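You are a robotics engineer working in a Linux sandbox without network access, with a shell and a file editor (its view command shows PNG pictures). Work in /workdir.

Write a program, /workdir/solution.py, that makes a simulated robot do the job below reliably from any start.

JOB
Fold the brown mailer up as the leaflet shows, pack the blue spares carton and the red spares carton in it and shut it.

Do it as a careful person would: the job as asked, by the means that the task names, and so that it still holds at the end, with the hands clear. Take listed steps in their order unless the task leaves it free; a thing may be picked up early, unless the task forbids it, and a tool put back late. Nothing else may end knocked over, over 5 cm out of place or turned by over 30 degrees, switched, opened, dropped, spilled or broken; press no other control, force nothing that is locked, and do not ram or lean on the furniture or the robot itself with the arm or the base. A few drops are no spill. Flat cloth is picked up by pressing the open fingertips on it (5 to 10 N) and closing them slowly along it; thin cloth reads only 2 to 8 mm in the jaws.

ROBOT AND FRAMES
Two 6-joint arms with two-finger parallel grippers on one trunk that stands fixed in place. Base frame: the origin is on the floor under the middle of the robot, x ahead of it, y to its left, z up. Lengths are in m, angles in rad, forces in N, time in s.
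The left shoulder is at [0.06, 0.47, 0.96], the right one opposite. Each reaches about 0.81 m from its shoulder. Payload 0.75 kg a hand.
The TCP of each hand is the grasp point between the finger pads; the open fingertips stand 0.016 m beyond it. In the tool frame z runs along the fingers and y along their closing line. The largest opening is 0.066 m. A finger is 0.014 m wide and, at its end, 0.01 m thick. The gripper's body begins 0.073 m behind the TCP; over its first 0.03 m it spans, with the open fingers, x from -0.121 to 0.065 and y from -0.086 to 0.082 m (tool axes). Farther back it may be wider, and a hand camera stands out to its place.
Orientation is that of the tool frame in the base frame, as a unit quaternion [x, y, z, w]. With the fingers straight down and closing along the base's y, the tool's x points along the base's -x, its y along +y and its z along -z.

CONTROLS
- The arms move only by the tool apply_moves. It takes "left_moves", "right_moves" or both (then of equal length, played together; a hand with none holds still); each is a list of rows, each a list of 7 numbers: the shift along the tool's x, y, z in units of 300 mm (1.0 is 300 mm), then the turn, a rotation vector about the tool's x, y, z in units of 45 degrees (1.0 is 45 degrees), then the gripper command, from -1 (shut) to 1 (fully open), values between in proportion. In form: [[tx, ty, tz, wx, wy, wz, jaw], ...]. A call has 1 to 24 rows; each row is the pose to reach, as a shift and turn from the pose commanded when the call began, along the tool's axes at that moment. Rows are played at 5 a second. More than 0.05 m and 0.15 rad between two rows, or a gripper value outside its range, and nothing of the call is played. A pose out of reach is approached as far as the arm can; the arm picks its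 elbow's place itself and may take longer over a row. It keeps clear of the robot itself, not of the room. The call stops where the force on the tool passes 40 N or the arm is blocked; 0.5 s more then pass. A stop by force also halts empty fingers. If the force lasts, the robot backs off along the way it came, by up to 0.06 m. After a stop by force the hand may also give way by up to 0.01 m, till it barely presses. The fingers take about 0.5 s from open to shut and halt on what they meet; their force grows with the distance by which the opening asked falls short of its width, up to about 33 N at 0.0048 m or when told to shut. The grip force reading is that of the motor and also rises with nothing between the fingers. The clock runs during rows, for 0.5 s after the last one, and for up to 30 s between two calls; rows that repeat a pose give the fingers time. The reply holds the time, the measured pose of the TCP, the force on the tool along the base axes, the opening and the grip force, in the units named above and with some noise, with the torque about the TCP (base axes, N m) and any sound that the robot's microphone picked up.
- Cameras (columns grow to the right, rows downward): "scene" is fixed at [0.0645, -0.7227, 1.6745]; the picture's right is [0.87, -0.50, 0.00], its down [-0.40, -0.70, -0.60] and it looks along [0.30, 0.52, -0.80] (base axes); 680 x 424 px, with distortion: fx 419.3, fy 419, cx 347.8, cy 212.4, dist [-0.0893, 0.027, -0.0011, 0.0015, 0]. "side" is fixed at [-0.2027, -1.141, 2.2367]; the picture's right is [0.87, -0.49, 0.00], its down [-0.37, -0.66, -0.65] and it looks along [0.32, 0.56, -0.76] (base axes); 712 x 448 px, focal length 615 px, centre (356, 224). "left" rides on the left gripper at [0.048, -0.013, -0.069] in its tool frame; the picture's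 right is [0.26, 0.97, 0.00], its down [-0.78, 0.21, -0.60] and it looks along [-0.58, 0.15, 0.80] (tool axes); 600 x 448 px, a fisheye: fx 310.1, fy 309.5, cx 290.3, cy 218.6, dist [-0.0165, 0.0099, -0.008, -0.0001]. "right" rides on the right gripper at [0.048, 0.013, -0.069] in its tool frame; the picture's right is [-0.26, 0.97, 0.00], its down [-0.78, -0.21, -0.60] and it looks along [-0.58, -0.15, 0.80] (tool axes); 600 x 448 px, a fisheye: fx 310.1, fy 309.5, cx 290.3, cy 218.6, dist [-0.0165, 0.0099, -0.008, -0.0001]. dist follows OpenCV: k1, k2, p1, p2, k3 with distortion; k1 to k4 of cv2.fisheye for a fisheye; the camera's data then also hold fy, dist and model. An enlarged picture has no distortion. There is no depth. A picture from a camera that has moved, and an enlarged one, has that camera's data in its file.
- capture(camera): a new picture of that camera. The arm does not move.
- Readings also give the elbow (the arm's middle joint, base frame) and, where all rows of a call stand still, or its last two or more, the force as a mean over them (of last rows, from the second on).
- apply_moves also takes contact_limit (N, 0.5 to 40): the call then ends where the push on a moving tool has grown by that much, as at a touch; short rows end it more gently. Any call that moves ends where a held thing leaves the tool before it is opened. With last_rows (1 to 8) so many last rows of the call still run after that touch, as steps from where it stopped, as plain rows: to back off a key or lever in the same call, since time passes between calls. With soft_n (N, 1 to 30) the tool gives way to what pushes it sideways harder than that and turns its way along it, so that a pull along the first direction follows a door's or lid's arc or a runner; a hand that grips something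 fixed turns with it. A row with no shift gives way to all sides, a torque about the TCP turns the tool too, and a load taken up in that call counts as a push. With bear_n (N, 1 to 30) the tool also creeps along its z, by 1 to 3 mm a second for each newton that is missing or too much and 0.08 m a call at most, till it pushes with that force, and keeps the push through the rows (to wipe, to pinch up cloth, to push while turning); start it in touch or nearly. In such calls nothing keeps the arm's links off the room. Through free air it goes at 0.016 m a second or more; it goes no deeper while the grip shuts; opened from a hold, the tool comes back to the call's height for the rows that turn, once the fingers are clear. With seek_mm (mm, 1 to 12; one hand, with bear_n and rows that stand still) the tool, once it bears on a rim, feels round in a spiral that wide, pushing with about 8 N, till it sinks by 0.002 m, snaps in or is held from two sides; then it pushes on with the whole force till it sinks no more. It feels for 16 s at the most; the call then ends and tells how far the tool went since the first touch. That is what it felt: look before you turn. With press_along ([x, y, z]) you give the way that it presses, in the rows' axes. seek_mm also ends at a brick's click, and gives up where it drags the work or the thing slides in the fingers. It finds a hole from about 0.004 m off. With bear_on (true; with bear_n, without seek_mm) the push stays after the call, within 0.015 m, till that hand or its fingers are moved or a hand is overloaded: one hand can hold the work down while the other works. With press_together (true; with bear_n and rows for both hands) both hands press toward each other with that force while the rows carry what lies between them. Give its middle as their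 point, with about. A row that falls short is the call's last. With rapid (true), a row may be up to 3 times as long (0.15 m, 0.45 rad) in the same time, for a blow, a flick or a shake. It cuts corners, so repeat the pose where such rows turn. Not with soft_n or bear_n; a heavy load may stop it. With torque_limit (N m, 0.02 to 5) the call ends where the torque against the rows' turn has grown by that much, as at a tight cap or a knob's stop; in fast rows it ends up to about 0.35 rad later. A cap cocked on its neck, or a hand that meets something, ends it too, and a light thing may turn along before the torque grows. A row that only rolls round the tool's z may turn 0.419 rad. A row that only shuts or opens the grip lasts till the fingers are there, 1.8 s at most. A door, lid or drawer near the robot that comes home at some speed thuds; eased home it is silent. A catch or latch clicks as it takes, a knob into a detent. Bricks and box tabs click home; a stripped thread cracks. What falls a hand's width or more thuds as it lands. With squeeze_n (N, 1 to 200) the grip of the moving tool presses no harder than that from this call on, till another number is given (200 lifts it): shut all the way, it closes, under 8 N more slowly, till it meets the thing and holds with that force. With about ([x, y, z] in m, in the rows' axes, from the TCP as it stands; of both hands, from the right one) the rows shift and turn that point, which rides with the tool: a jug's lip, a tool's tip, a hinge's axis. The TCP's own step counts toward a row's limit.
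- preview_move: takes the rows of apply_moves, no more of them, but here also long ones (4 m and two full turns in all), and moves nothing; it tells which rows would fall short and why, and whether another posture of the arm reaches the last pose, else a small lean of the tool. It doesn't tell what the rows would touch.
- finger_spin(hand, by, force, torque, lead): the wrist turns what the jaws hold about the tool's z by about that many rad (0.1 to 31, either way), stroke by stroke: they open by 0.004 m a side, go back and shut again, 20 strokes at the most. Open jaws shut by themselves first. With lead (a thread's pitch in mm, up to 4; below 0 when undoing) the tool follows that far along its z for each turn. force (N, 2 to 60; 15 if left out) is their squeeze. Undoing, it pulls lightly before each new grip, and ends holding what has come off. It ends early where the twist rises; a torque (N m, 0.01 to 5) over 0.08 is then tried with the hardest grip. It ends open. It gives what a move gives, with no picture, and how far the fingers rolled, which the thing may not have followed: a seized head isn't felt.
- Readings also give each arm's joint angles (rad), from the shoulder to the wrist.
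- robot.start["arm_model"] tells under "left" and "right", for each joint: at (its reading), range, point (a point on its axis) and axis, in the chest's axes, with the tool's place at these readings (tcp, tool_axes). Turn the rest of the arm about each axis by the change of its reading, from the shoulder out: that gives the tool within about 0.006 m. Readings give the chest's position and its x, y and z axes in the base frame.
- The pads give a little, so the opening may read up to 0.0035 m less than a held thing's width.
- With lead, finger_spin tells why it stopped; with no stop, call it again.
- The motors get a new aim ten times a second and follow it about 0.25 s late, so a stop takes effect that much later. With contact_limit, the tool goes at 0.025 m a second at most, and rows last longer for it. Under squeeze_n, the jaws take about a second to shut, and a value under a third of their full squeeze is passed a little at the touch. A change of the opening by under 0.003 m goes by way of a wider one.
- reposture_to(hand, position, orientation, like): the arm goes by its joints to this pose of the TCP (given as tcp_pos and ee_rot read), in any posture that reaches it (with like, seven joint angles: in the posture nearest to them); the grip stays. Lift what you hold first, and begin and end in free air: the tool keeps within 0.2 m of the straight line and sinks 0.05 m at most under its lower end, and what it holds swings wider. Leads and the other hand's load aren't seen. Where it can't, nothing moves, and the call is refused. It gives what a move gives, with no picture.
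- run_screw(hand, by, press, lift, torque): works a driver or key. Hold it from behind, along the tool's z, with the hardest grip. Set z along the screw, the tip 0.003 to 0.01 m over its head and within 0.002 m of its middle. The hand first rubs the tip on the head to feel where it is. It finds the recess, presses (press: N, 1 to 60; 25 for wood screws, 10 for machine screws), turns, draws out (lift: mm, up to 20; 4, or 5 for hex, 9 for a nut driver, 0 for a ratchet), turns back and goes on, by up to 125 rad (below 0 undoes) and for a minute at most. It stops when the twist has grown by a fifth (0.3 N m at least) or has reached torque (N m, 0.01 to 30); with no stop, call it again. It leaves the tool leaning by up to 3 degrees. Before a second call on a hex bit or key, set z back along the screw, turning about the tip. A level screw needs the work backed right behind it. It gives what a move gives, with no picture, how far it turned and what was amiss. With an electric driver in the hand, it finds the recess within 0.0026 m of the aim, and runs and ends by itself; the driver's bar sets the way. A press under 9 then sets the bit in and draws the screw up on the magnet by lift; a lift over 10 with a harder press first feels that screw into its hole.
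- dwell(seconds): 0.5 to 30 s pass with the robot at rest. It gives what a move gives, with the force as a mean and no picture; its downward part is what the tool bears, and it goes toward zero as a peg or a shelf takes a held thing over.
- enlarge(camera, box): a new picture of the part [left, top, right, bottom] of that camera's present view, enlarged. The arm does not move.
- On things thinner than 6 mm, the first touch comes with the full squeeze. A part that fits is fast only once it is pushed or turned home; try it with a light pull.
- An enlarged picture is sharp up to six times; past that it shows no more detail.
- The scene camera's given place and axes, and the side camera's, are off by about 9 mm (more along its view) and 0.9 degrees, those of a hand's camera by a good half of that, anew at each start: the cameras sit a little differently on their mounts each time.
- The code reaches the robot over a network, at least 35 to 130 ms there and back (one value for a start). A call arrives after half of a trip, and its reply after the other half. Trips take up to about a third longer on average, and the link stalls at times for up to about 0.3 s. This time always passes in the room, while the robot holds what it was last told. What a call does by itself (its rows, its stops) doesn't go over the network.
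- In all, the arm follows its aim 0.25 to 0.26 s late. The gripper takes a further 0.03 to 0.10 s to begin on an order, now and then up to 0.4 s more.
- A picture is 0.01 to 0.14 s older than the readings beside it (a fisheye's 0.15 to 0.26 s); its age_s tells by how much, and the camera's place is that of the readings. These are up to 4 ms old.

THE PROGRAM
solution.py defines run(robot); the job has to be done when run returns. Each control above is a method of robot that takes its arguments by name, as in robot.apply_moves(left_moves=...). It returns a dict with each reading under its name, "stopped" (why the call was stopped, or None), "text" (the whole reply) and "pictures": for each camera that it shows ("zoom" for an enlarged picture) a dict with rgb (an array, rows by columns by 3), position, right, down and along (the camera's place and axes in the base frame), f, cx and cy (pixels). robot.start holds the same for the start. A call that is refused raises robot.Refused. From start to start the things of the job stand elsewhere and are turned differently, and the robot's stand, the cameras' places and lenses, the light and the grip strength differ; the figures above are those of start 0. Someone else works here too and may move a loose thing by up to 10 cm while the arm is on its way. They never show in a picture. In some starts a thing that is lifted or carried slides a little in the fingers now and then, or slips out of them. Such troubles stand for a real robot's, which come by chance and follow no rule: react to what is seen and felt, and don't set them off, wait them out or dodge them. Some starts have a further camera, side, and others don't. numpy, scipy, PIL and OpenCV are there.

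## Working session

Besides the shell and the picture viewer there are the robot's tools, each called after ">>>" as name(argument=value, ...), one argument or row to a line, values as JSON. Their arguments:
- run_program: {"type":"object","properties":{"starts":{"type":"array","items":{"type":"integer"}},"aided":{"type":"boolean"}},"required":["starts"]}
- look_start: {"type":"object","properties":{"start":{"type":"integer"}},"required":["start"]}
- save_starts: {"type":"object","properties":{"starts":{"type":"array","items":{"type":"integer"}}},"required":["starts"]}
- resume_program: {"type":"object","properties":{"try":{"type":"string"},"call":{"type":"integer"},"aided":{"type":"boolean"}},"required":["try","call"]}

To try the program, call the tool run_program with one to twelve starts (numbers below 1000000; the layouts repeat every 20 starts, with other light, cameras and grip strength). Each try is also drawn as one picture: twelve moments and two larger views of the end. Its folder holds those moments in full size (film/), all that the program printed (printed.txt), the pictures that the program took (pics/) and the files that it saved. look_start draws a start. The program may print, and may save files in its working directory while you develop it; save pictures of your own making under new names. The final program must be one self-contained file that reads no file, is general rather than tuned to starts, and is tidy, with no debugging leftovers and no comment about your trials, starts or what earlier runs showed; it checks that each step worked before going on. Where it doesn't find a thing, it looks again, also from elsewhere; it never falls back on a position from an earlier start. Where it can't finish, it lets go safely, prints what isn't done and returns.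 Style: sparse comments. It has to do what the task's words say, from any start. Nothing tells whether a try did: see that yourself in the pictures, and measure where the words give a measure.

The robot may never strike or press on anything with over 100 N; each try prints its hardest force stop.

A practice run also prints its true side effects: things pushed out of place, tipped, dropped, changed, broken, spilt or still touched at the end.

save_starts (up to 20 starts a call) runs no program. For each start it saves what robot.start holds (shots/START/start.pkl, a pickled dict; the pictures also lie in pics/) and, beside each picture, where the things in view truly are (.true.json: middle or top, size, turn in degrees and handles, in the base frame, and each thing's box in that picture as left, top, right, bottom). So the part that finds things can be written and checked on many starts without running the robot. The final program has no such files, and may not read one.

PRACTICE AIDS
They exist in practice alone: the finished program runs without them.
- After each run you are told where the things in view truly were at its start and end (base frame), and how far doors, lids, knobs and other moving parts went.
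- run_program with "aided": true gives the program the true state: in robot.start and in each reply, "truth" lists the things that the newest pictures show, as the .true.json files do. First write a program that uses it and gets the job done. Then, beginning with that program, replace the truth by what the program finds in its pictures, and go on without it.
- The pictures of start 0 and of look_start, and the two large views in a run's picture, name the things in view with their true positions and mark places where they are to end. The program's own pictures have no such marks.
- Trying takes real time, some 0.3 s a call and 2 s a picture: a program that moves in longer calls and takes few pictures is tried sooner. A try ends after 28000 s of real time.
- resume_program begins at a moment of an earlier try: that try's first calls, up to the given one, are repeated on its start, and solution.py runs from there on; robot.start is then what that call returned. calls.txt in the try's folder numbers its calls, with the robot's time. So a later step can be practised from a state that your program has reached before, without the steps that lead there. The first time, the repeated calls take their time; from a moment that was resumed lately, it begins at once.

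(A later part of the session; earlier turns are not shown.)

```bash
cd /workdir; cat src/a_base.py src/b_arm.py
```

```text
"""Fold the mailer as its leaflet shows, pack the two spares cartons and shut it.

Places on the mailer are (u, v, z) in mm: u from the middle of its base toward the lid,
v to the left, z up from the table. Angles of creases are in degrees, 0 when flat.
"""
import re
from collections import namedtuple
from contextlib import suppress

import cv2
import numpy as np
from scipy.ndimage import map_coordinates
from scipy.optimize import least_squares
from scipy.spatial import cKDTree
from scipy.spatial.transform import Rotation

LEFT, RIGHT = 1, -1
SIDES = (LEFT, RIGHT)
NAME = {LEFT: 'left', RIGHT: 'right'}
OPEN, SHUT = 1.0, -1.0


class Failed(Exception):
    """A step that could not be done."""


class Stopped(Failed):
    """A move that could not be made, or was cut short; the step may be tried again."""


# ---------------------------------------------------------------- geometry

def unit(v):
    v = np.asarray(v, float)
    return v / np.linalg.norm(v, axis=-1, keepdims=True)


def turn(vector):
    return cv2.Rodrigues(np.asarray(vector, float))[0]


def turn_of(R):
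    return Rotation.from_matrix(R).as_rotvec()


def pose(R=None, p=(0, 0, 0)):
    T = np.eye(4)
    if R is not None:
        T[:3, :3] = R
    T[:3, 3] = p
    return T


def inverse(T):
    return pose(T[:3, :3].T, -T[:3, :3].T @ T[:3, 3])


def carry(T, points):
    return np.asarray(points, float) @ T[:3, :3].T + T[:3, 3]


def nudge(six):
    return pose(turn(six[3:]), six[:3])


def between(A, B):
    """The shift and turn from pose A to pose B, in A's axes."""
    D = inverse(A) @ B
    return np.r_[D[:3, 3], turn_of(D[:3, :3])]


def flat_pose(x, y, yaw, z):
    return pose(turn([0, 0, yaw]), [x, y, z])


def wrap(angle):
    return (angle + np.pi) % (2 * np.pi) - np.pi


def apart(start, goal):
    """The shift and turn from one (x, y, yaw) to another."""
    return np.r_[(goal - start)[:2], wrap(goal[2] - start[2])]


def near(a, b, mm, degrees):
    return np.linalg.norm(apart(a, b)[:2]) < mm / 1000 and abs(apart(a, b)[2]) < np.radians(degrees)


def raised(tip, mm):
    return pose(p=(0, 0, mm / 1000)) @ tip


def backed(tip, mm):
    """The pose drawn back along the fingers, which keeps their aim in the camera's view, and then raised."""
    return raised(tip @ pose(p=(0, 0, -min(mm, 60) / 1000)), max(mm - 60, 0))


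def sind(degrees):
    return np.sin(np.radians(degrees))


def cosd(degrees):
    return np.cos(np.radians(degrees))


def stance(facing, ahead=0.0, left=0.0):
    """Tool axes for fingers that point down, but `ahead` degrees toward +x and `left` toward +y.

    The hand's camera looks toward the compass angle `facing`; the jaws close across that.
    """
    upright = turn([0, 0, np.radians(facing)]) @ np.diag([-1.0, 1.0, -1.0])
    return turn(np.radians([left, -ahead, 0])) @ upright


def on_top(point, R):
    """The pose of shut fingertips whose lower edge rests on a point."""
    return pose(R, point + 0.007 * np.tanh(6 * R[2, 0]) * R[:, 0])


# ---------------------------------------------------------------- the arms

JOINTS = [0, 1, 3, 4, 5, 6]
TO_TIP = pose(p=(0, 0, 0.016))
ROW_UNITS = np.repeat([0.3, np.pi / 4], 3)
# A joint at rest lies off its command by a sag and by friction, both growing with the weight it bears.
SAG = np.radians([0, 0.149, 0.147, 0.77, 0.3, 0])
FRICTION = np.radians([0.27, 0.12, 0.10, 0.21, 0.12, 0.38])
LOAD_FRICTION = np.radians([0, 0.084, 0.095, 0, 0, 0])
STRAIGHTEST = 0.55
STIFFNESS = np.array([55, 220, 240, 55, 120, 40])
# In mm from the fingertips: boxes round the rail, wrist and cameras; a finger's half width and thickness by stretches.
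BODY = np.array([[(-32, -86, -116), (32, 86, -89)], [(-36, -35, -231), (36, 35, -89)],
                 [(-121, -24, -151), (-30, 24, -104)], [(38, -22, -108), (65, 22, -82)]])
FINGER = [(7, 10, -16, 0), (11, 14, -36, -16), (17, 21, -58, -36), (25, 28, -89, -58)]
HULL = np.vstack([low + (high - low) * np.mgrid[0:1:5j, 0:1:7j, 0:1:4j].reshape(3, -1).T for low, high in BODY]) / 1000
# The robot's own bench lies behind and below these.
BENCH_FRONT, BENCH_TOP = 0.19, 0.85

# Where the fingertips are to go, the jaw command (None keeps it), mm a row, and the force to exert there.
# With no step the arm goes by its joints.
Waypoint = namedtuple('Waypoint', 'tip jaw step push', defaults=(None, None, 30, (0, 0, 0)))


def hand_gap(tip, width, points):
    """How many mm a hand, its jaws that many mm open, keeps from these points."""
    fingers = [[(-x, -width / 2 - y, low), (x, width / 2 + y, high)] for x, y, low, high in FINGER]
    boxes, local = np.vstack([BODY, fingers])[:, :, None], carry(inverse(tip), points) * 1000
    return np.linalg.norm(np.maximum(np.maximum(boxes[:, 0] - local, local - boxes[:, 1]), 0), axis=2).min()


class Arm:
    """One arm: its kinematics, what has been learnt of its errors, and what it was last told."""

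    def __init__(self, start, side):
        self.side, self.name = side, NAME[side]
        model = start['arm_model'][self.name]
        chest = np.array(start['chest position'])
        self.at = np.array(model['at'])[JOINTS]
        self.limits = np.array(model['range'])[JOINTS]
        self.points = np.array(model['point'])[JOINTS] + chest
        self.axes = unit(np.array(model['axis'])[JOINTS])
        axes = Rotation.from_matrix(np.array(model['tool_axes']).T).as_matrix()
        self.tool = pose(axes, np.array(model['tcp']) + chest)
        self.shoulder = self.points[1]
        self.wrist = carry(inverse(self.tool @ TO_TIP), self.points[4])
        self.span = np.linalg.norm(self.chain(np.r_[self.at[:2], STRAIGHTEST, self.at[3:]])[1][4] - self.shoulder)
        self.offsets = np.zeros(6)
        self.mount = np.zeros(6)
        self.read(start)
        self.jaw = float(np.clip(self.width / 0.033 - 1, -1, 1))
        self.rebase()

    def chain(self, q):
        """The tool's pose, and a point on each joint's axis with that axis."""
        R, t, points, axes = np.eye(3), np.zeros(3), [], []
        for point, axis, angle in zip(self.points, self.axes, q - self.at):
            points.append(R @ point + t)
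            axes.append(R @ axis)
            Q = turn(axis * angle)
            t, R = t + R @ (point - Q @ point), R @ Q
        return pose(R, t) @ self.tool, np.array(points), np.array(axes)

    def forward(self, q):
        return self.chain(q)[0]

    def load(self, q):
        """The torque that the arm's own weight puts on each joint."""
        T, points, axes = self.chain(q)
        masses = [(2, (points[1] + points[2]) / 2, 0.8), (3, (points[2] + points[4]) / 2, 0.85),
                  (6, carry(T, [-0.01, 0, -0.11]), 0.9)]
        return sum(-9.8 * mass * np.cross(axes, middle - points)[:, 2] * (np.arange(6) < count)
                   for count, middle, mass in masses)

    def solve(self, tip, q):
        """Joint readings near q that put the fingertips at this pose, and how far they miss.

        The tool leans a little off rather than the elbow straightening or the forearm rolling far.
        """
        q = np.array(q, float)
        for _ in range(60):
            T, points, axes = self.chain(q + self.offsets)
            T = T @ TO_TIP
            error = np.r_[tip[:3, 3] - T[:3, 3], 0.04 * turn_of(tip[:3, :3] @ T[:3, :3].T)]
            ease = np.diag([0, 0, 0.05 * (q[2] < STRAIGHTEST), 0.003, 0, 0])
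            J = np.vstack([np.hstack([np.cross(axes, T[:3, 3] - points), 0.04 * axes]).T, ease])
            step = np.linalg.solve(J.T @ J + 2e-6 * np.eye(6), J.T @ np.r_[error, ease @ ([0, 0, STRAIGHTEST, 0, 0, 0] - q)])
            step *= min(1.0, 0.3 / (np.abs(step).max() + 1e-12))
            q = np.clip(q + step, self.limits[:, 0] + 0.03, self.limits[:, 1] - 0.03)
            if np.abs(step).max() < 1e-4:
                break
        return q, np.linalg.norm(error * np.repeat([1, 0.3], 3))

    def posture(self, tip):
        """Joint readings for this pose with the elbow up and the forearm least rolled, or None."""
        heading = np.arctan2(*(tip[:2, 3] - self.shoulder[:2])[::-1])
        found = [self.solve(tip, [heading, 0.6, 1.2, 0, 1.1, roll]) for roll in (-2.1, 0, 2.1)] + [self.solve(tip, self.q)]
        found = [q for q, miss in found if miss < 0.002 and abs(q[3]) < 2.3 and q[4] > 0]
        return min(found, key=lambda q: abs(q[3]) + 0.1 * abs(q[5]), default=None)

    def has_room(self, tip):
        """Whether a pose is within the arm's length and clear of the robot's bench."""
        body = np.vstack([carry(tip, HULL), tip[:3, 3] - [0.015, 0, 0]])
        return (np.linalg.norm(carry(tip, self.wrist) - self.shoulder) < self.span
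                and not np.any((body[:, 0] < BENCH_FRONT) & (body[:, 2] < BENCH_TOP)))

    def digs_in(self, path):
        """Whether pads that slide along this path would jam, as they do going outward from close to the shoulder."""
        away = (path[0] - self.shoulder)[:2]
        return unit((path[-1] - path[0])[:2] + 1e-9) @ away > 2.5 * away @ away

    def reaches(self, *tips):
        """Whether the hand can go through these poses in one posture."""
        q = self.posture(tips[0]) if all(map(self.has_room, tips)) else None
        for tip in tips:
            if q is None:
                return False
            q, miss = self.solve(tip, q)
            if miss > 0.0012 or q[2] < STRAIGHTEST + 0.02:
                return False
        return True

    def read(self, reply):
        key = self.name + '_'
        self.joints = np.array(reply[key + 'joint angles'])[JOINTS]
        self.reading = pose(Rotation.from_quat(reply[key + 'ee_rot']).as_matrix(), reply[key + 'tcp_pos'])
        self.width = reply[key + 'width']
        self.force = np.array(reply[key + 'ft_force'])

    def corrected(self, reading, joints):
        return self.forward(joints + self.offsets) @ inverse(self.forward(joints)) @ reading

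    @property
    def tip(self):
        return self.corrected(self.reading, self.joints) @ TO_TIP

    def forget_plan(self):
        self.aim, self.q, self.lead, self.push = self.tip, self.joints, np.zeros(6), np.zeros(3)

    def rebase(self):
        self.forget_plan()
        self.sent, self.astray = self.reading, True

    def command(self, q):
        """The pose to ask for, so that the soft joints come to rest at q while exerting self.push."""
        T, points, axes = self.chain(q)
        load = self.load(q)
        effort = np.cross(axes, (T @ TO_TIP)[:3, 3] - points) @ self.push
        friction = FRICTION + LOAD_FRICTION * np.abs(load)
        self.lead = np.clip(self.lead + 4 * (q - self.q) / friction, -1, 1)
        self.q = q
        return self.forward(q - SAG * load + friction * self.lead + effort / STIFFNESS)

    def above(self, tip, height):
        """The pose raised to a height, and drawn in toward the shoulder as far as that needs."""
        away = unit((tip[:3, 3] - self.shoulder) * [1, 1, 0])
        poses = (pose(p=[0, 0, max(height - tip[2, 3], 0)] - away * back) @ tip for back in (0, 0.02, 0.04, 0.06))
        return next((T for T in poses if self.posture(T) is not None), tip)

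    def swing(self, tip, things):
        """Rows by the joints; they go over the top where the hand would brush one of these points."""
        start, goal = self.q, self.posture(tip)
        if goal is None:
            raise Stopped('a pose is out of reach of the %s arm' % self.name)
        path = [self.forward(q + self.offsets) @ TO_TIP for q in np.linspace(start, goal, 16)]
        if things is not None:
            gaps, top = [hand_gap(T, 66, things) for T in path], things[:, 2].max() + 0.03
            if min(gaps) < min(15, gaps[0] - 2, gaps[-1] - 2):
                return self.plan([Waypoint(self.above(self.aim, top)), Waypoint(self.above(tip, top), step=None), Waypoint(tip)])
        longest = max(max(np.linalg.norm(between(A, B).reshape(2, 3), axis=1) / [0.036, 0.12])
                      for A, B in zip(path, path[1:]))
        self.aim, self.push = tip, np.zeros(3)
        return [(self.command(q), self.jaw) for q in np.linspace(start, goal, int(15 * longest) + 2)[1:]]

    def plan(self, way, things=None):
        rows = []
        for goal, jaw, step, push in way:
            self.jaw = self.jaw if jaw is None else jaw
            if step is None:
                rows += self.swing(goal, things)
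                continue
            start, six = self.aim, between(self.aim, self.aim if goal is None else goal)
            pushed, more = self.push, np.array(push) - self.push
            count = int(np.ceil(max(np.linalg.norm(six[:3]) * 1000 / step, np.linalg.norm(six[3:]) / 0.11,
                                    np.linalg.norm(more * [1, 1, 0.4]) / 2, 1) - 1e-6))
            for k in range(1, count + 1):
                self.aim, self.push = start @ nudge(six * k / count), pushed + more * k / count
                q, miss = self.solve(self.aim, self.q)
                if miss > 0.002:
                    raise Stopped('a pose is out of reach of the %s arm' % self.name)
                rows.append((self.command(q), self.jaw))
        return rows

    def rows(self, way, things):
        """Cuts a list of waypoints into rows of (command, jaw)."""
        rows, short = self.plan(way, things), []
        for (A, _), (B, jaw) in zip([(self.sent, None)] + rows, rows):
            six = between(A, B)
            count = int(max(np.linalg.norm(six.reshape(2, 3), axis=1) / [0.048, 0.143])) + 1
            short += [(A @ nudge(six * k / count), jaw) for k in range(1, count + 1)]
        return short


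class Hands:
    """Moves the two arms by the true places of their fingertips."""

    def __init__(self, robot):
        self.robot = robot
        self.arm = {side: Arm(robot.start, side) for side in SIDES}
        self.clicks = 0

    def call(self, control, **arguments):
        try:
            reply = getattr(self.robot, control)(**arguments)
        except self.robot.Refused as why:
            raise Stopped('the robot refused: %s' % why) from why
        self.clicks += len(re.findall(r'heard:.*click', reply['text']))
        return reply

    def take(self, reply):
        self.reply = reply
        for arm in self.arm.values():
            arm.read(reply)
            arm.astray |= bool(reply['stopped'])

    def play(self, rows, carrying):
        """Plays rows for one or both arms; False if the call was cut short.

        Card that slides between the fingers also ends a call; unless something is carried, the rows go on.
        """
        length, first = max(len(r) for r in rows.values()), 0
        while first < length:
            parts = {side: [path[min(k, len(path) - 1)] for k in range(first, min(length, first + 24))]
                     for side, path in rows.items()}
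            moves = {NAME[side] + '_moves': [[*(between(self.arm[side].sent, T) / ROW_UNITS).tolist(), float(jaw)]
                                             for T, jaw in part] for side, part in parts.items()}
            self.take(self.call('apply_moves', **moves))
            slid = re.search(r'row (\d+).*held thing left', self.reply['text'])
            if slid and not carrying:
                done = int(slid.group(1))
                for side, arm in sorted(self.arm.items(), key=lambda item: item[0] not in rows):
                    self.send(side, parts[side][done - 1][0] if side in rows else arm.sent, arm.joints)
                first += max(done - 1, 1)
            elif self.reply['stopped'] or any('out of reach' in key for key in self.reply):
                for side, arm in self.arm.items():
                    if side in rows:
                        arm.rebase()
                    else:
                        self.send(side, arm.sent, arm.joints)
                return False
            else:
                for side, part in parts.items():
                    self.arm[side].sent = part[-1][0]
                first += 24
        return True

    def send(self, side, T, like):
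        """Goes to a commanded pose by the joints, which also settles what the arm was last told."""
        for _ in range(3):
            self.take(self.call('reposture_to', hand=NAME[side], position=T[:3, 3].tolist(),
                                orientation=Rotation.from_matrix(T[:3, :3]).as_quat().tolist(), like=np.insert(like, 2, 0).tolist()))
            if 'held thing left' not in self.reply['text']:
                break
        self.arm[side].sent = T

    def move(self, ways, carrying=False, things=None):
        played = self.play({side: self.arm[side].rows(way, things) for side, way in ways.items()}, carrying)
        if not played and not carrying:
            raise Stopped('a move was cut short')
        return played

    def jump(self, side, tip):
        arm = self.arm[side]
        q, miss = arm.solve(tip, arm.q)
        if miss > 0.002:
            raise Stopped('a pose is out of reach of the %s arm' % arm.name)
        arm.push = np.zeros(3)
        self.send(side, arm.command(q), q)
        arm.aim, arm.astray = tip, False
        if self.reply['stopped']:
            arm.rebase()
            raise Stopped('the %s arm was stopped on its way' % arm.name)
```

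```bash
cd /workdir; cat src/e_job.py; sed -n 1,230p src/f_fold.py
```

```text
# ---------------------------------------------------------------- finding the mailer, and the arms' own errors

MIDDLE = 55
TABLE_GUESS = 0.74


class Bench(Hands):
    """Knows where the mailer is and keeps the arms calibrated against it."""

    def __init__(self, robot):
        super().__init__(robot)
        self.table = TABLE_GUESS
        self.place = None
        self.angles = {}
        self.locked = set()
        self.sights = []
        self.views = []
        self.places = []

    @property
    def base(self):
        return flat_pose(*self.place, self.table)

    @property
    def poses(self):
        return PATTERN.fold(self.base, self.angles)

    def at(self, u, v, z, R, jaw=None, step=30, push=(0, 0, 0)):
        """A waypoint given on the mailer."""
        return Waypoint(self.base @ pose(R, np.array([u, v, z]) / 1000), jaw, step, self.base[:3, :3] @ push)

    def where(self, side):
        """The fingertips' (u, v, z)."""
        return (inverse(self.base) @ self.arm[side].tip)[:3, 3] * 1000

    def rise(self, side, mm, jaw=None, step=30):
        """A waypoint straight above the hand's present aim."""
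        return Waypoint(raised(self.arm[side].aim, mm), jaw, step)

    def capture(self, camera):
        return Sight(self.call('capture', camera=camera)['pictures'][camera])

    def see(self, side):
        arm = self.arm[side]
        sight = self.capture(arm.name)
        sight.pose = arm.corrected(sight.given, arm.joints) @ nudge(arm.mount)
        return sight

    def observe(self, *sides, unsure={}):
        """Brings the mailer's place and angles up to date; False if the pictures do not show it well."""
        self.sights = [self.see(side) for side in sides]
        shape, self.share = Shape(self.place, self.table, self.angles, self.locked).follow(self.sights, unsure)
        if self.share > 0.5:
            self.place, self.angles = shape.place, shape.angles
        return self.share > 0.5

    def stand_by(self, side, middle, height, facing=0, ahead=0, left=0, out=0.16):
        """A reachable pose on the hand's own side of a place on the table, its camera turned that way."""
        arm = self.arm[side]
        spot = np.array([np.clip(middle[0] - 0.08, 0.26, 0.36), middle[1] + side * out])
        away = spot - arm.shoulder[:2]
        spot = arm.shoulder[:2] + unit(away) * np.clip(np.linalg.norm(away), 0.3, 0.53)
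        heading = np.degrees(np.arctan2(*(middle - spot)[::-1]))
        R = turn([0, 0, np.radians(heading)]) @ stance(facing, ahead, left * side)
        return pose(R, [*spot, self.table + height])

    def find_blank(self):
        sights = [Sight(picture) for picture in self.robot.start['pictures'].values()]
        for side in SIDES:
            self.jump(side, self.stand_by(side, np.array([0.42, 0.05]), 0.27, out=0.2))
        for y in (0.05, 0.25, -0.15, None):
            for sight in sorted(sights, key=lambda s: s.lens.get('model') == 'fisheye'):
                place = seek_blank(sight, self.table, np.radians(np.arange(0, 360, 6)))
                if camera_over_blank(sight, place, self.table):
                    self.place = place
                    return
            if y is not None:
                self.move({s: [Waypoint(self.stand_by(s, np.array([0.42, y]), 0.27, out=0.2), OPEN)] for s in SIDES})
                sights = [self.see(side) for side in SIDES] + [self.capture('scene')]
        raise Failed('the flat mailer was not found')

    def note_view(self, side):
        """Takes a picture of the flat blank for the calibration."""
        arm, sight = self.arm[side], self.see(side)
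        for yaws in (self.place[2] + np.radians([-8, -4, 0, 4, 8]), np.radians(np.arange(0, 360, 6))):
            place = seek_blank(sight, self.table, yaws)
            found = camera_over_blank(sight, place, self.table)
            if found:
                cover = np.linalg.inv(found[1]) * 4 + np.diag([0.0005] * 3 + [0.002] * 3) ** 2
                self.views.append(dict(side=side, joints=arm.joints, given=sight.given, seen=found[0],
                                       weight=np.linalg.inv(np.linalg.cholesky(cover)), epoch=len(self.places) - 1))
                return

    def adjust(self):
        """Fits joint offsets, camera mounts, the table's height and the blank's places to all views."""
        def unpack(x):
            for side, part in zip(SIDES, (x[:12], x[12:24])):
                self.arm[side].offsets, self.arm[side].mount = part[:6], part[6:]
            self.table = TABLE_GUESS + x[24]
            self.places = list(x[25:].reshape(-1, 3))

        def errors():
            for view in self.views:
                arm = self.arm[view['side']]
                camera = arm.corrected(view['given'], view['joints']) @ nudge(arm.mount)
                yield view['weight'] @ between(flat_pose(*self.places[view['epoch']], self.table) @ view['seen'], camera)

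        def misfit(x):
            unpack(x)
            robust = [e / (1 + e @ e / 50) ** 0.4 for e in errors()]
            return np.concatenate(robust + [(x - prior) / spread])

        spread = np.r_[([0.015, 0.015, 0.02, 0.04, 0.04, 0.04] + [0.004] * 3 + [0.007] * 3) * 2, 0.003,
                       [0.3] * (3 * len(self.places))]
        prior = np.r_[np.zeros(25), np.ravel(self.places)]
        start = np.r_[np.ravel([[self.arm[s].offsets, self.arm[s].mount] for s in SIDES]),
                      self.table - TABLE_GUESS, np.ravel(self.places)]
        unpack(least_squares(misfit, start, x_scale=np.minimum(spread, 0.03), max_nfev=25).x)
        self.place = self.places[-1].copy()
        for arm in self.arm.values():
            arm.aim = arm.forward(arm.q + arm.offsets) @ TO_TIP
        return [np.linalg.norm(e) for e in errors()]

    def survey(self, looks):
        """Looks at the flat blank with both hands from several poses; False if the views disagree."""
        self.places.append(self.place.copy())
        first = len(self.views)
        middle = carry(self.base, [MIDDLE / 1000, 0, 0])[:2]
        for look in looks:
            self.move({side: [Waypoint(self.stand_by(side, middle, *look), OPEN), Waypoint()] for side in SIDES})
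            for side in SIDES:
                self.note_view(side)
        errors = self.adjust()
        good = [view for view, e in zip(self.views, errors) if e < 10]
        counts = [sum(view['side'] == side and view['epoch'] == len(self.places) - 1 for view in good) for side in SIDES]
        self.views = good if min(counts) >= 0.7 * len(looks) else self.views[:first]
        return len(self.views) > first

    def calibrate(self):
        looks = [(0.24, 0, -10, 0), (0.16, 45, 0, -15), (0.10, 20, 20, 20), (0.17, -40, 5, 25),
                 (0.11, -25, -22, -5), (0.08, -45, 15, -25), (0.12, 40, -15, 15)]
        for _ in range(3):
            if self.survey(looks):
                return
            sight = self.capture('scene')
            place = seek_blank(sight, self.table, np.radians(np.arange(0, 360, 6)))
            if camera_over_blank(sight, place, self.table):
                self.place = place
        raise Failed('the hand cameras could not be calibrated on the flat mailer')


# ---------------------------------------------------------------- folding

U, V, Z = np.eye(3)
TAPER = 15


def links(hinge, out, lengths, angles, up=Z):
    """The end of a row of panels that lie along `out` when flat, and the last one's angle."""
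    total = np.cumsum(angles)
    return hinge + np.dot(lengths, np.outer(cosd(total), out) + np.outer(sind(total), up)), total[-1]


def lid_links(angles, reach=209.5):
    lengths = np.diff(np.minimum([0, 58.1, 157.9, 209.5], reach))
    return links(np.array([51.5, 0, 1.5]), U, lengths, np.where(lengths > 0, angles, 0))


def side_links(side, angles, u=0.0, reach=120.7):
    lengths = np.diff(np.minimum([0, 57.8, 64.7, 120.7], reach))
    return links(np.array([u, side * 93.3, 1.5]), side * V, lengths, np.where(lengths > 0, angles, 0))


def lid_axes(slope):
    """For the lid at this angle to the table: its crease's place, its way up, its outward normal, and its turn."""
    R = turn(-V * np.radians(slope - 90))
    return np.array([51, 0, 59.6]), R @ Z, R @ U, R


class Folder(Bench):
    """The strokes that fold the mailer."""

    def __init__(self, robot):
        super().__init__(robot)
        self.way_out = {side: [] for side in SIDES}

    def move(self, ways, carrying=False):
        return super().move(ways, carrying, None if self.place is None else PATTERN.skin(self.poses))

    def angle(self, *names):
        return np.array([self.angles.get(name, 0.0) for name in names]).squeeze()

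    def home(self, side):
        """From here a hand sees the whole mailer and can turn above it."""
        yaw, shoulder = wrap(self.place[2]), self.arm[side].shoulder
        frame = flat_pose(*self.place[:2], np.clip(yaw, -0.35, 0.35), self.table)
        spot = carry(frame, [-0.02, side * np.interp(abs(yaw), [0.4, 0.75], [0.2, 0.23]), 0.175])
        spot[0] = max(spot[0], 0.3)
        away = (spot - shoulder)[:2]
        spot[:2] = shoulder[:2] + unit(away) * min(np.linalg.norm(away), 0.56)
        return Waypoint(pose(frame[:3, :3] @ stance(-90 * side), spot), OPEN, None)

    def way_in(self, side, *way):
        """These waypoints, the first reached by the joints; they are kept to leave by."""
        self.way_out[side] = [point._replace(jaw=None, push=(0, 0, 0), step=25) for point in way[::-1]]
        return [way[0]._replace(step=None), *way[1:]]

    def leave(self, side):
        way, self.way_out[side] = self.way_out[side], []
        return [Waypoint(), *way, self.home(side), Waypoint(), Waypoint()]

    def go_home(self, *sides):
        self.move({side: self.leave(side) for side in sides})
        for side in sides:
            if self.arm[side].astray:
                self.jump(side, self.home(side).tip)

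    def pad_stance(self, side, path, things, width=0):
        """The handiest tool axes for pressing along a path, clear of the things given for each of its points; or None.

        The tool leans only along its x, so that the pads bear and not the fingers' smooth backs.
        """
        arm = self.arm[side]
        heading = np.degrees(np.arctan2(*max((path - arm.shoulder)[:, 1::-1], key=np.linalg.norm)))
        choices = [(abs(lean) / 12 + abs(facing - heading * np.clip(lean / 30, 0, 1)) / 60, facing, lean)
                   for facing in heading + np.arange(-150, 151, 15) for lean in range(-20, 51, 10)]
        stops = [(0, 120), (0, 60), *((k, 0) for k in range(len(path))), (-1, 60), (-1, 120)]
        for _, facing, lean in sorted(choices):
            R = turn([0, 0, np.radians(facing)]) @ stance(0, lean)
            tips = [backed(on_top(path[k], R), mm) for k, mm in stops]
            if (all(arm.has_room(tip) and hand_gap(tip, width * (mm > 0), things[k]) > 12 for tip, (k, mm) in zip(tips, stops))
                    and arm.reaches(*tips)):
                return R
        return None

    def press_along(self, paths, stances, force):
        """Sets the pads down at the start of each hand's path, slides them along it and lifts them off.

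        A hand that goes farther than the other, or toward its shoulder, slips sooner and so presses harder.
        """
        tips = {side: [on_top(point, stances[side]) for point in path] for side, path in paths.items()}
        longest, down = max(np.linalg.norm(path[-1] - path[0]) for path in paths.values()) + 1e-6, {}
        for side, path in paths.items():
            share, outward = (path[-1] - path[0]) / longest, unit((path.mean(0) - self.arm[side].shoulder) * [1, 1, 0])
            down[side] = -force * (0.5 + 0.5 * np.linalg.norm(share) - 0.4 * share @ outward) * Z
        self.move({side: [Waypoint(raised(way[0], 10), SHUT, 20), Waypoint(way[0], step=4)] + [Waypoint(push=down[side])] * 2
                   for side, way in tips.items()})
        self.move({side: [Waypoint(B, push=max(-0.35 * down[side][2], 2) * unit((B - A)[:3, 3] + 1e-9) + down[side])
                          for A, B in zip(way, way[1:])] + [Waypoint(push=down[side])] for side, way in tips.items()})
        self.trace(RIGHT if RIGHT in paths else LEFT, 'slid', True)
        self.way_out |= {side: [Waypoint(backed(way[-1], 120))] for side, way in tips.items()}
        self.move({side: [self.rise(side, 0), self.rise(side, 12, step=4), Waypoint(backed(way[-1], 60))] for side, way in tips.items()})

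    def press(self, side, u, v, R, force, height=0):
        """The way to press the fingertips on level card."""
        z = height + 4 + np.abs(R[2, :2]) @ [7, 9]
        above = self.at(u - 110 * R[0, 2], v - 110 * R[1, 2] + 30 * side * np.cos(self.place[2]), height + 130, R, SHUT)
        way = self.way_in(side, above, self.at(u, v, z + 12, R, step=25))
        return way + [self.at(u, v, z, R, step=4), self.at(u, v, z, R, push=(0, 0, -force))]

    def hold_middle(self, side):
        return self.press(side, -5, -5, stance(43, 18, 17), 20)

    def hold_rear(self, side):
        return self.press(side, 32, 0, stance(90, -8, -22), 22)

    def hold_side(self, side, force=15):
        return self.press(side, 0, side * 184, stance(90 * side, 0, -14 * side), force)

    def touch(self, point, normal, R, push, width=0, step=30):
        """A fingertip's leading corner at a point of the card whose outward normal is given.

        With a width the jaws stand that far open, and its sign picks the finger along the tool's y.
        """
        x, y = np.tanh(6 * normal @ R)[:2]
        across = 4.5 * y - width / 2 - 4.5 * np.sign(width) if width else 9 * y
        return self.at(*(point + R @ [7 * x, across, 0]), R, abs(width) / 33 - 1, step, push)

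    def behind(self, edge, angle, out, overlap, R, across=0.0, along=0.0, gap=0.0, width=0):
        """A fingertip `overlap` mm past a flap's edge, against its outside, with forces across and along it.

        While the flap is flatter than the finger's face, its edge lies on that face. A width above 0
        uses the outer finger's pad, one below 0 the inner finger's back.
        """
        face = max(angle, np.degrees(np.arctan2(-R[2, 2], -R[:, 2] @ out)) + TAPER * (width <= 0))
        way = lambda a: cosd(a) * out + sind(a) * Z
        point = edge + 1.5 * way(angle - 90) - overlap * way(face) + gap * out
        push = across * way(angle + 90) - along * way(angle)
        return self.touch(point, way(face - 90), R, push, width * np.sign(out @ R[:, 1]))

    def bite(self, side, edge, angle, out, R, most, width=0):
        """Sets a finger down just outside a flap's edge, on the table if that is low; gives how far it reaches under it."""
        overlap = min(edge[2] - 1.5 - 10 * abs(R[:, 2] @ out) - 7 * abs(R[2, 0]), most)
        start = self.behind(edge, angle, out, overlap, R, gap=7, width=width)
        above = [start._replace(tip=raised(start.tip, z)) for z in (max(110 - edge[2], 50), overlap + 11)]
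        down = [start._replace(push=(0, 0, -2.0))] * (2 if overlap < 5 else 0)
        self.move({side: self.way_in(side, above[0]) + [above[1], start._replace(step=4)] + down})
        return overlap

    def stroke(self, side, way, back):
        """Plays a stroke whose first waypoint makes the touch, then eases back and keeps the way out."""
        down = self.arm[side].push
        touch = way[0]._replace(push=way[0].push + down)
        self.move({side: [way[0]._replace(step=3, push=down), touch, touch]})
        self.trace(side, 'touch')
        self.move({side: [*way, way[-1]]})
        self.trace(side, 'stroke', True)
        self.move({side: back})
        self.way_out[side] = [self.rise(side, max(50, 130 - self.where(side)[2]))]

    def lift_lid(self):
        """Lifts the tuck's edge, so that the back wall keeps an angle."""
        rest = self.angle('back', 'lid', 'tuck')
        edge = lambda more: lid_links(rest + [more, np.interp(more, [0, 12, 30], [0, 13, 20]), min(more / 3, 5)])
        lean = lambda angle: stance(-90, np.interp(angle, [40, 85], [1.5, -15]), np.interp(angle, [40, 85], [0, -12]))
        overlap = self.bite(LEFT, edge(0)[0] + 40 * V, edge(0)[1], U, lean(edge(0)[1]), 15)

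        def point(more, force, gap=0):
            spot, angle = edge(more)
            along = np.interp(angle, [25, 75], [4 if overlap < 5 else 2.5, 1])
            return self.behind(spot + 40 * V, angle, U, overlap, lean(angle), 1.2 * force * min(more / 10, 1), force * along, gap)

        mores = np.r_[0, 0.5, 2:12:2, 12:58 - rest[0]:3]
        low = max(0.6 * (rest[0] + mores[-1]) - 12 - rest[0], 4)
        self.stroke(LEFT, [point(more, 1) for more in mores],
                    [point(more, 0.4) for more in np.arange(mores[-2], low, -6)] + [point(low, 0, 22)._replace(step=8)])

    def fold_back(self, most, wait=0):
        """Pushes the back wall over past upright; the finger slides down to it once the tuck's edge has left its side."""
        rest = self.angle('back', 'lid', 'tuck')

        def point(angle, force, gap=0.0):
            overlap = np.interp(angle, [75, 87, 125], [30, 42, 161])
            R = stance(0, -np.interp(angle, [20, 50, 70, 115, 160], [0, 20, 30, 20, 0]), -np.interp(angle, [20, 50], [12, 8]))
            angles = np.r_[angle, rest[1:] + force * np.interp(overlap, [30, 150], [10, 0]) * np.array([1, 0.2])]
            across = force * np.interp(angle, [125, 155], [140, 360]) / (209.5 - overlap)
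            if angle < 66:
                return self.behind(*lid_links(angles), U, overlap, R, across, force * np.interp(angle, [20, 50], [1.5, 0.4]), gap)
            return self.behind(*lid_links(angles, 209.5 - overlap), U, 0, R, across)

        first = point(rest[0], 0, 14)
        self.move({LEFT: self.way_in(LEFT, first._replace(tip=raised(first.tip, 80))) + [first]})
        self.move({LEFT: [point(rest[0], 0)] + [point(a, 1) for a in np.r_[rest[0] + 8:most:5, [most] * (2 + 5 * wait)]]})
        self.trace(LEFT, 'fold back', True)
        self.move({LEFT: [point(a, 0.5 * (a > 95)) for a in np.arange(most - 6, 62, -7)]})
        self.way_out[LEFT] = [self.rise(LEFT, 60)]

    def lift_front(self):
        rest, R = float(self.angle('front')), stance(-90, -1.5, 0)
        edge = lambda angle: links(np.array([-51.5, -43, 1.5]), -U, [57.5], [angle])
        overlap = self.bite(RIGHT, *edge(rest), -U, R, 10)

        def point(angle, force, gap=0):
            along = np.interp(angle, [20, 65], [6, 2.5])
            return self.behind(*edge(angle), -U, overlap, R, 2.4 * force * min((angle - rest) / 15, 1), force * along, gap)

        self.stroke(RIGHT, [point(angle, 1) for angle in np.r_[rest, rest + 3:72:5]],
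                    [point(angle, 0.4) for angle in (60, 50, 40)] + [point(30, 0, 10)])

    def fold_front(self, most, wait=0):
        """Pushes the lifted front wall over past upright with a pad."""
        rest = float(self.angle('front'))
        edge = lambda angle: links(np.array([-51.5, -66, 1.5]), -U, [57.5], [angle])
        lean = lambda angle: stance(-90, np.interp(angle, [60, 140], [4, 12]), 14)
        width = lambda angle: np.interp(angle, [30, 90], [66, 26])
        overlap = self.bite(RIGHT, *edge(rest), -U, lean(rest), 14, width(rest))

        def point(angle, force, gap=0):
            across = min((angle - rest) / 15, 1) * np.interp(angle, [125, 145], [175, 230]) / (57.5 - overlap * (angle > 90))
            along = np.interp(angle, [25, 75], [4, 0])
            return self.behind(*edge(angle), -U, overlap, lean(angle), force * across, force * along, gap, width(angle))

        low = 0.6 * most - 14
        self.stroke(RIGHT, [point(angle, 1) for angle in np.r_[rest, rest + 3:most:5, most]] + [point(most, 1)] * (5 * wait),
                    [point(angle, 0.5 * (angle > low + 20)) for angle in np.arange(most - 6, low, -8)] + [point(low, 0, 10)])

    def lift_side(self, side):
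        """Lifts a side wall's edge, so that a finger can get behind it."""
        rest, R = self.angle(('outer', side), ('top', side), ('inner', side)), stance(180, 0, 1.5 * side)
```

```bash
cd /workdir; sed -n 230,460p src/f_fold.py
```

```text
        rest, R = self.angle(('outer', side), ('top', side), ('inner', side)), stance(180, 0, 1.5 * side)
        edge = lambda more: side_links(side, rest + [more, np.interp(more, [0, 12, 30], [0, 10, 16]), np.interp(more, [0, 12, 30], [0, 9, 13])], -22)
        overlap = self.bite(side, *edge(0), side * V, R, 15)

        def point(more, force, gap=0):
            spot, angle = edge(more)
            along = np.interp(angle, [25, 75], [4 if overlap < 5 else 2.5, 1])
            return self.behind(spot, angle, side * V, overlap, R, force * min(more / 10, 1), force * along, gap)

        mores = np.r_[0, 1, 3:12:3, 12:48 - rest[0]:4]
        self.stroke(side, [point(more, 1) for more in mores],
                    [point(more, 0.4) for more in mores[-3:4:-2]] + [point(mores[5], 0, 18)._replace(step=8)])

    def from_side(self, side, first):
        """Brings a nearly level finger in from beside the mailer."""
        shifted = lambda v, z: first._replace(tip=pose(p=self.base[:3, :3] @ [0, side * v, z]) @ first.tip)
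        self.move({side: self.way_in(side, shifted(0.05, 0.1), shifted(0.04, 0.01)) + [first._replace(step=12)]})

    def fold_ear(self, wall, side, most, wait=0):
        """Pushes an ear round past square; the wall gives way a little, first forward and then back."""
        end = 1 if wall == 'back' else -1
        stands, rest = self.angle(wall, (wall + ' ear', side))

        def point(angle, force, gap=0.0):
            tilt = np.interp(angle, [0, 25, 45, 90, 130], [stands, min(stands + 8, 90), min(stands + 8, 90), 74, 68])
            reach = np.interp(angle, [70, 105, 140], [36, 18, 30])
            up, out = end * cosd(tilt) * U + sind(tilt) * Z, end * sind(tilt) * U - cosd(tilt) * Z
            way = lambda a: side * cosd(a) * V - sind(a) * out
            spot = np.array([end * 51.5, side * 90, 1.5]) + 26 * up + reach * way(angle) + (1.5 + gap) * way(angle - 90)
            R = stance(-side * (86 + 4 * end), end * np.interp(angle, [80, 140], [0, 6]), -54 * side)
            return self.touch(spot, way(angle - 90), R, force * (1.5 * way(angle + 90) + 0.5 * (angle > 55) * unit(out + Z)))

        self.from_side(side, point(rest, 0, 12))
        self.move({side: [point(rest, 0)._replace(step=4)] + [point(a, 1) for a in np.r_[rest + 4:most:8, [most] * (4 + 5 * wait)]]})
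        self.trace(side, 'ear', True)
        self.move({side: [point(a, 0.5 * (a > 110)) for a in np.arange(most - 10, 80, -10)] + [point(85, 0, 20)]})
        self.way_out[side] = [Waypoint(pose(p=self.base[:3, :3] @ [0, side * 0.04, 0.1]) @ self.arm[side].aim)]

    def right_wall(self, wall, side):
        """Pushes a wall that leans out upright again."""
        end, R = 1 if wall == 'back' else -1, stance(-85 * side, 0, -58 * side)

        def point(angle, force, gap=0.0):
            way = lambda a: end * cosd(a) * U + sind(a) * Z
            spot = np.array([end * 51.5, side * 82, 1.5]) + 34 * way(angle) + (4 + gap) * way(angle - 90)
            return self.touch(spot, way(angle - 90), R, force * way(angle + 90))

        stands = float(self.angle(wall))
        self.from_side(side, point(stands, 0, 12))
        self.move({side: [point(a, 1.0)._replace(step=4) for a in (stands, 96, 96, 96)]})
        self.trace(side, 'right', True)
        self.move({side: [point(80, 0)._replace(step=3), point(75, 0, 8)]})

    def hold_base(self, side, force=15):
        return self.press(side, -8, side * 31, stance(180, 8, -24 * side), force)

    def roll_side(self, side):
        """Pushes a lifted side wall up and its inner wall over, till the jaws straddle it; False if that lands on an end wall."""
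        rest, out, u = self.angle(('outer', side), ('top', side), ('inner', side)), side * V, -14
        lean = lambda outer: stance(180, np.interp(outer, [50, 90], [4, 10]), -side * np.interp(outer, [50, 90], [6, 17]))
        overlap = self.bite(side, *side_links(side, rest, u), out, lean(rest[0]), 24, -42)
        way = []
        for outer in np.r_[rest[0]:91:6, 91]:
            bent = min((outer - rest[0]) / 12, 1)
            edge, angle = side_links(side, [outer, *(rest[1:] + bent * np.array([14, 11]))], u)
            way.append(self.behind(edge, angle, out, np.interp(angle, [60, 90], [overlap, 24]), lean(outer), bent,
                                   np.interp(angle, [25, 75], [2.5, 0.3]), width=-42))
        self.move({side: [way[0]._replace(step=3)] + way[1:]})
        self.trace(side, 'outer up', True)
        way = [self.behind(*side_links(side, [91, top, np.interp(top, [15, 90], [11, 15])], u, 64.7 + 33), out, 0, lean(90), 2.2, width=-42)
               for top in np.r_[rest[1] + 24:70:10, 70]]
        self.move({side: way + [way[-1]]})
        self.trace(side, 'over', True)
        self.way_out[side] = [self.rise(side, 80)]
        return self.where(side)[2] < 62.5

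    def pinch_side(self, side):
        """Goes down astride the side wall and strokes its tab home; False if no click was heard."""
        def grip(z, lean, width, force=3):
            return self.at(-14, side * (95 - max(width, 10) / 2), z - sind(lean) * width / 2, stance(180, 10, -lean * side),
                           width / 33 - 1, 3, -force * Z)

        clicks = self.clicks
        self.move({side: [grip(*stage) for stage in ((58, 16, 42), (48, 12, 42), (38, 8, 39), (28, 4, 34), (23, 0, 28), (22, 0, 20))]})
        self.trace(side, 'astride', True)
        for width in (10.5, 9.5, 8.8, 8):
            self.move({side: [grip(26, 0, 14)] * 4 + [grip(26, 0, width)] * 2 + [grip(13, 0, width, 4 + 4 * (10.5 - width))] * 5})
            self.trace(side, 'pinch', True)
            if self.clicks > clicks:
                break
        self.move({side: [grip(16, 0, 30, 0)] * 3 + [self.rise(side, 70, step=15)]})
        self.way_out[side] = [self.rise(side, 50)]
        return self.clicks > clicks

    def hold_front(self, side, facing=None, force=8):
        """The way to pinch the front wall and press it on the table."""
        front = min(float(self.angle('front')), 89)
        R, jaw = stance(facing or 90 * side, 90 - front, -8 * side), 0.1
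        grip = lambda reach, *more, **rest: self.at(*links(np.array([-51.5, side * 12, 1.5]), -U, [reach], [front])[0], R, *more, **rest)
        way = self.way_in(side, grip(150, jaw), grip(80), grip(32, step=15))
        self.way_out[side] = [grip(32, jaw)] * 3 + self.way_out[side]
        return way + [grip(32)] + [grip(32, SHUT)] * 4 + [grip(32, push=-force * Z)]

    def hold_rim(self, side):
        return self.press(side, -22, side * 90, stance(90 * side, 0, -22 * side), 10, 57)

    @property
    def slope(self):
        """The lid's angle to the table; any push from behind brings it a little past upright."""
        return max(self.angle('back', 'lid').sum(), 98)

    def astride_wing(self, side, slope, width, depth, push=(0, 0, 0), jaw=None):
        """Jaws from the side round the lid and its folded wing, the rear one on the lid."""
        hinge, up, out, R = lid_axes(slope)
        spot = hinge + side * (82 - depth) * V + 62 * up + (1.5 - width / 2) * out
        return self.at(*spot, R @ stance(90 * side, 0, -60 * side), width / 33 - 1 if jaw is None else jaw, 8, push)

    def fold_wing(self, side):
        """Pushes a wing round with the front finger, then pinches it flat on the lid."""
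        slope, rest = self.slope, float(self.angle(('wing', side)))
        hinge, up, out, R = lid_axes(slope)
        R = R @ stance(90 * side, 0, -60 * side)
        way = lambda a: side * cosd(a) * V - sind(a) * out

        def point(angle, force, gap=0.0):
            reach, height = np.interp(angle, [70, 110], [37, 27]), np.interp(angle, [40, 110], [54, 62])
            spot = hinge + side * 82 * V + height * up + reach * way(angle) + (1.5 + gap) * way(angle - 90)
            return self.touch(spot, way(angle - 90), R, force * way(angle + 90), -50 * np.sign(out @ R[:, 1]))

        self.from_side(side, point(rest, 0, 26))
        self.move({side: [point(rest, 0)._replace(step=5)] + [point(a, 1.5) for a in np.r_[rest + 4:118:8, 118]]})
        self.trace(side, 'wing', True)
        self.move({side: [self.astride_wing(side, slope, width, depth) for width, depth in
                          ((36, 16), (30, 20), (24, 24), (17, 27), (10, 28), (4, 28), (0, 28), (0, 28), (0, 28))]})
        self.trace(side, 'wing flat', True)
        self.angles.update(back=90.5, lid=slope - 90.5)
        self.way_out[side] = []

    def pinches_wing(self, side):
        """Whether the jaws are shut on two layers of card."""
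        return 0.0035 < self.arm[side].width < 0.009 and self.where(side)[2] > 70

    def free_wing(self, side):
        """The way to draw the fingers off the pinched wing."""
        slope, tip = self.slope, self.arm[side].tip
        out = lid_axes(slope)[2]
        stages = ((10, 0), (20, 2), (30, 8), (42, 18), (48, 32), (48, 58)) if slope < 120 else ((9, 0), (9, 0), (12, 14), (12, 30), (6, 58))
        way = [Waypoint(pose(p=self.base[:3, :3] @ (side * back * V - (width - 5) / 2 * out) / 1000) @ tip, width / 33 - 1, 8)
               for width, back in stages]
        self.way_out[side] = [way[-1]._replace(tip=pose(p=self.base[:3, :3] @ [0, side * 0.04, 0.015]) @ way[-1].tip, step=25)]
        return way

    def clamp(self, side, slope, push=(0, 0, 0)):
        return self.astride_wing(side, slope, 4, 28, push - 5 * Z, SHUT)

    def tilt_lid(self, side, slope):
        """Leans the lid by its pinched wing."""
        self.move({side: [self.clamp(side, a) for a in np.linspace(self.slope, slope, 10)]})
        self.angles.update(back=90.5, lid=slope - 90.5)

    def tuck_in(self, side, most):
        """Pushes the tuck round and lowers it behind the front wall, the other hand leading the lid by its wing."""
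        start, rest = self.slope, float(self.angle('tuck'))
        way = lambda a: cosd(a) * U + sind(a) * Z

        def point(slope, angle, force, gap=0.0):
            hinge, up, _, _ = lid_axes(slope)
            heading = slope + angle
            spot = hinge + 99.8 * up - 28 * side * V + np.interp(angle, [30, 110], [37, 26]) * way(heading) + (1.5 + gap) * way(heading - 90)
            R = stance(90 * side, np.interp(heading, [170, 270], [0, 20]), -17 * side)
            return self.touch(spot, way(heading - 90), R, force * way(heading + 90), -60 * np.sign(R[0, 1]))

        def lead(stages):
            points = [point(*stage) for stage in stages]
            self.move({side: points, -side: [self.clamp(-side, slope, -force * way(slope + angle + 90)) for slope, angle, force in stages]})

        first = point(start, rest, 0, 15)
        self.move({side: self.way_in(side, first._replace(tip=raised(first.tip, 40))) + [first._replace(step=12)]})
        lead([(start, rest, 0)] + [(start, a, np.interp(a, [rest, rest + 15, most], [0, 3, 4.5])) for a in np.r_[rest + 5:most:8, most]])
        self.trace(side, 'tuck', True)
        self.trace(-side, 'holder')
        lead([(slope, most, 4.5) for slope in np.linspace(start, 156, 12)] + [(156, most, 4.5)])
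        self.trace(side, 'in', True)
        self.trace(-side, 'holder')
        lead([(156, most - 6, 2), (156, most - 14, 0), (156, most - 30, 0)])
        self.angles.update(back=90.5, lid=156 - 90.5, tuck=103)
        self.way_out[side] = [self.rise(side, 70)]

    def on_lid(self, side, slope, force):
        hinge, up, out, _ = lid_axes(slope)
        return self.touch(hinge + 80 * up + 1.5 * out + 10 * side * V, out, stance(90 * side, 0, -14 * side), -force * Z, step=6)

    def shut_lid(self, side):
        """Keeps the lid down while the other hand lets go of its wing, then presses it home; gives the height reached."""
        start = self.slope
        first = self.on_lid(side, start, 0)
        self.move({side: self.way_in(side, first._replace(tip=raised(first.tip, 70))) + [first]})
        if self.arm[-side].jaw == SHUT:
            self.move({-side: self.free_wing(-side)})
            self.angles['wing', -side] = 101
            self.go_home(-side)
        self.trace(side, 'free', True)
        self.move({side: [self.on_lid(side, slope, 3) for slope in np.arange(start + 2, 181, 3)] + [self.on_lid(side, 181, 7)] * 15})
        self.trace(side, 'down', True)
        self.way_out[side] = [self.rise(side, 12, step=3), self.rise(side, 90)]
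        return self.where(side)[2]

    def hold_lid(self, side):
        return self.press(side, -8, side * 28, stance(90 * side, 0, -26 * side), 11, 54)

    def push_front(self, side):
        """Pushes the shut box's front wall in at its top; gives the angle at which the finger came to rest."""
        R = stance(80 * side, 3, -22 * side)

        def point(angle, force, gap=0):
            return self.behind(*links(np.array([-51.5, side * 30, 1.5]), -U, [57.5], [angle]), -U, 15, R, force, 0, gap)

        first = point(82, 0, 12)
        self.move({side: self.way_in(side, first._replace(tip=raised(first.tip, 70))) + [first._replace(step=12)]})
        self.move({side: [point(82, 0)._replace(step=4)] + [point(angle, 2.5) for angle in (85, 88, 91, *[93] * 8)]})
        self.trace(side, 'square', True)
        short = (inverse(self.base) @ point(90, 0).tip)[0, 3] * 1000 - self.where(side)[0]
        self.move({side: [point(88, 1), point(85, 0), first._replace(step=3)]})
        return 90 - np.degrees(short / 50)
```

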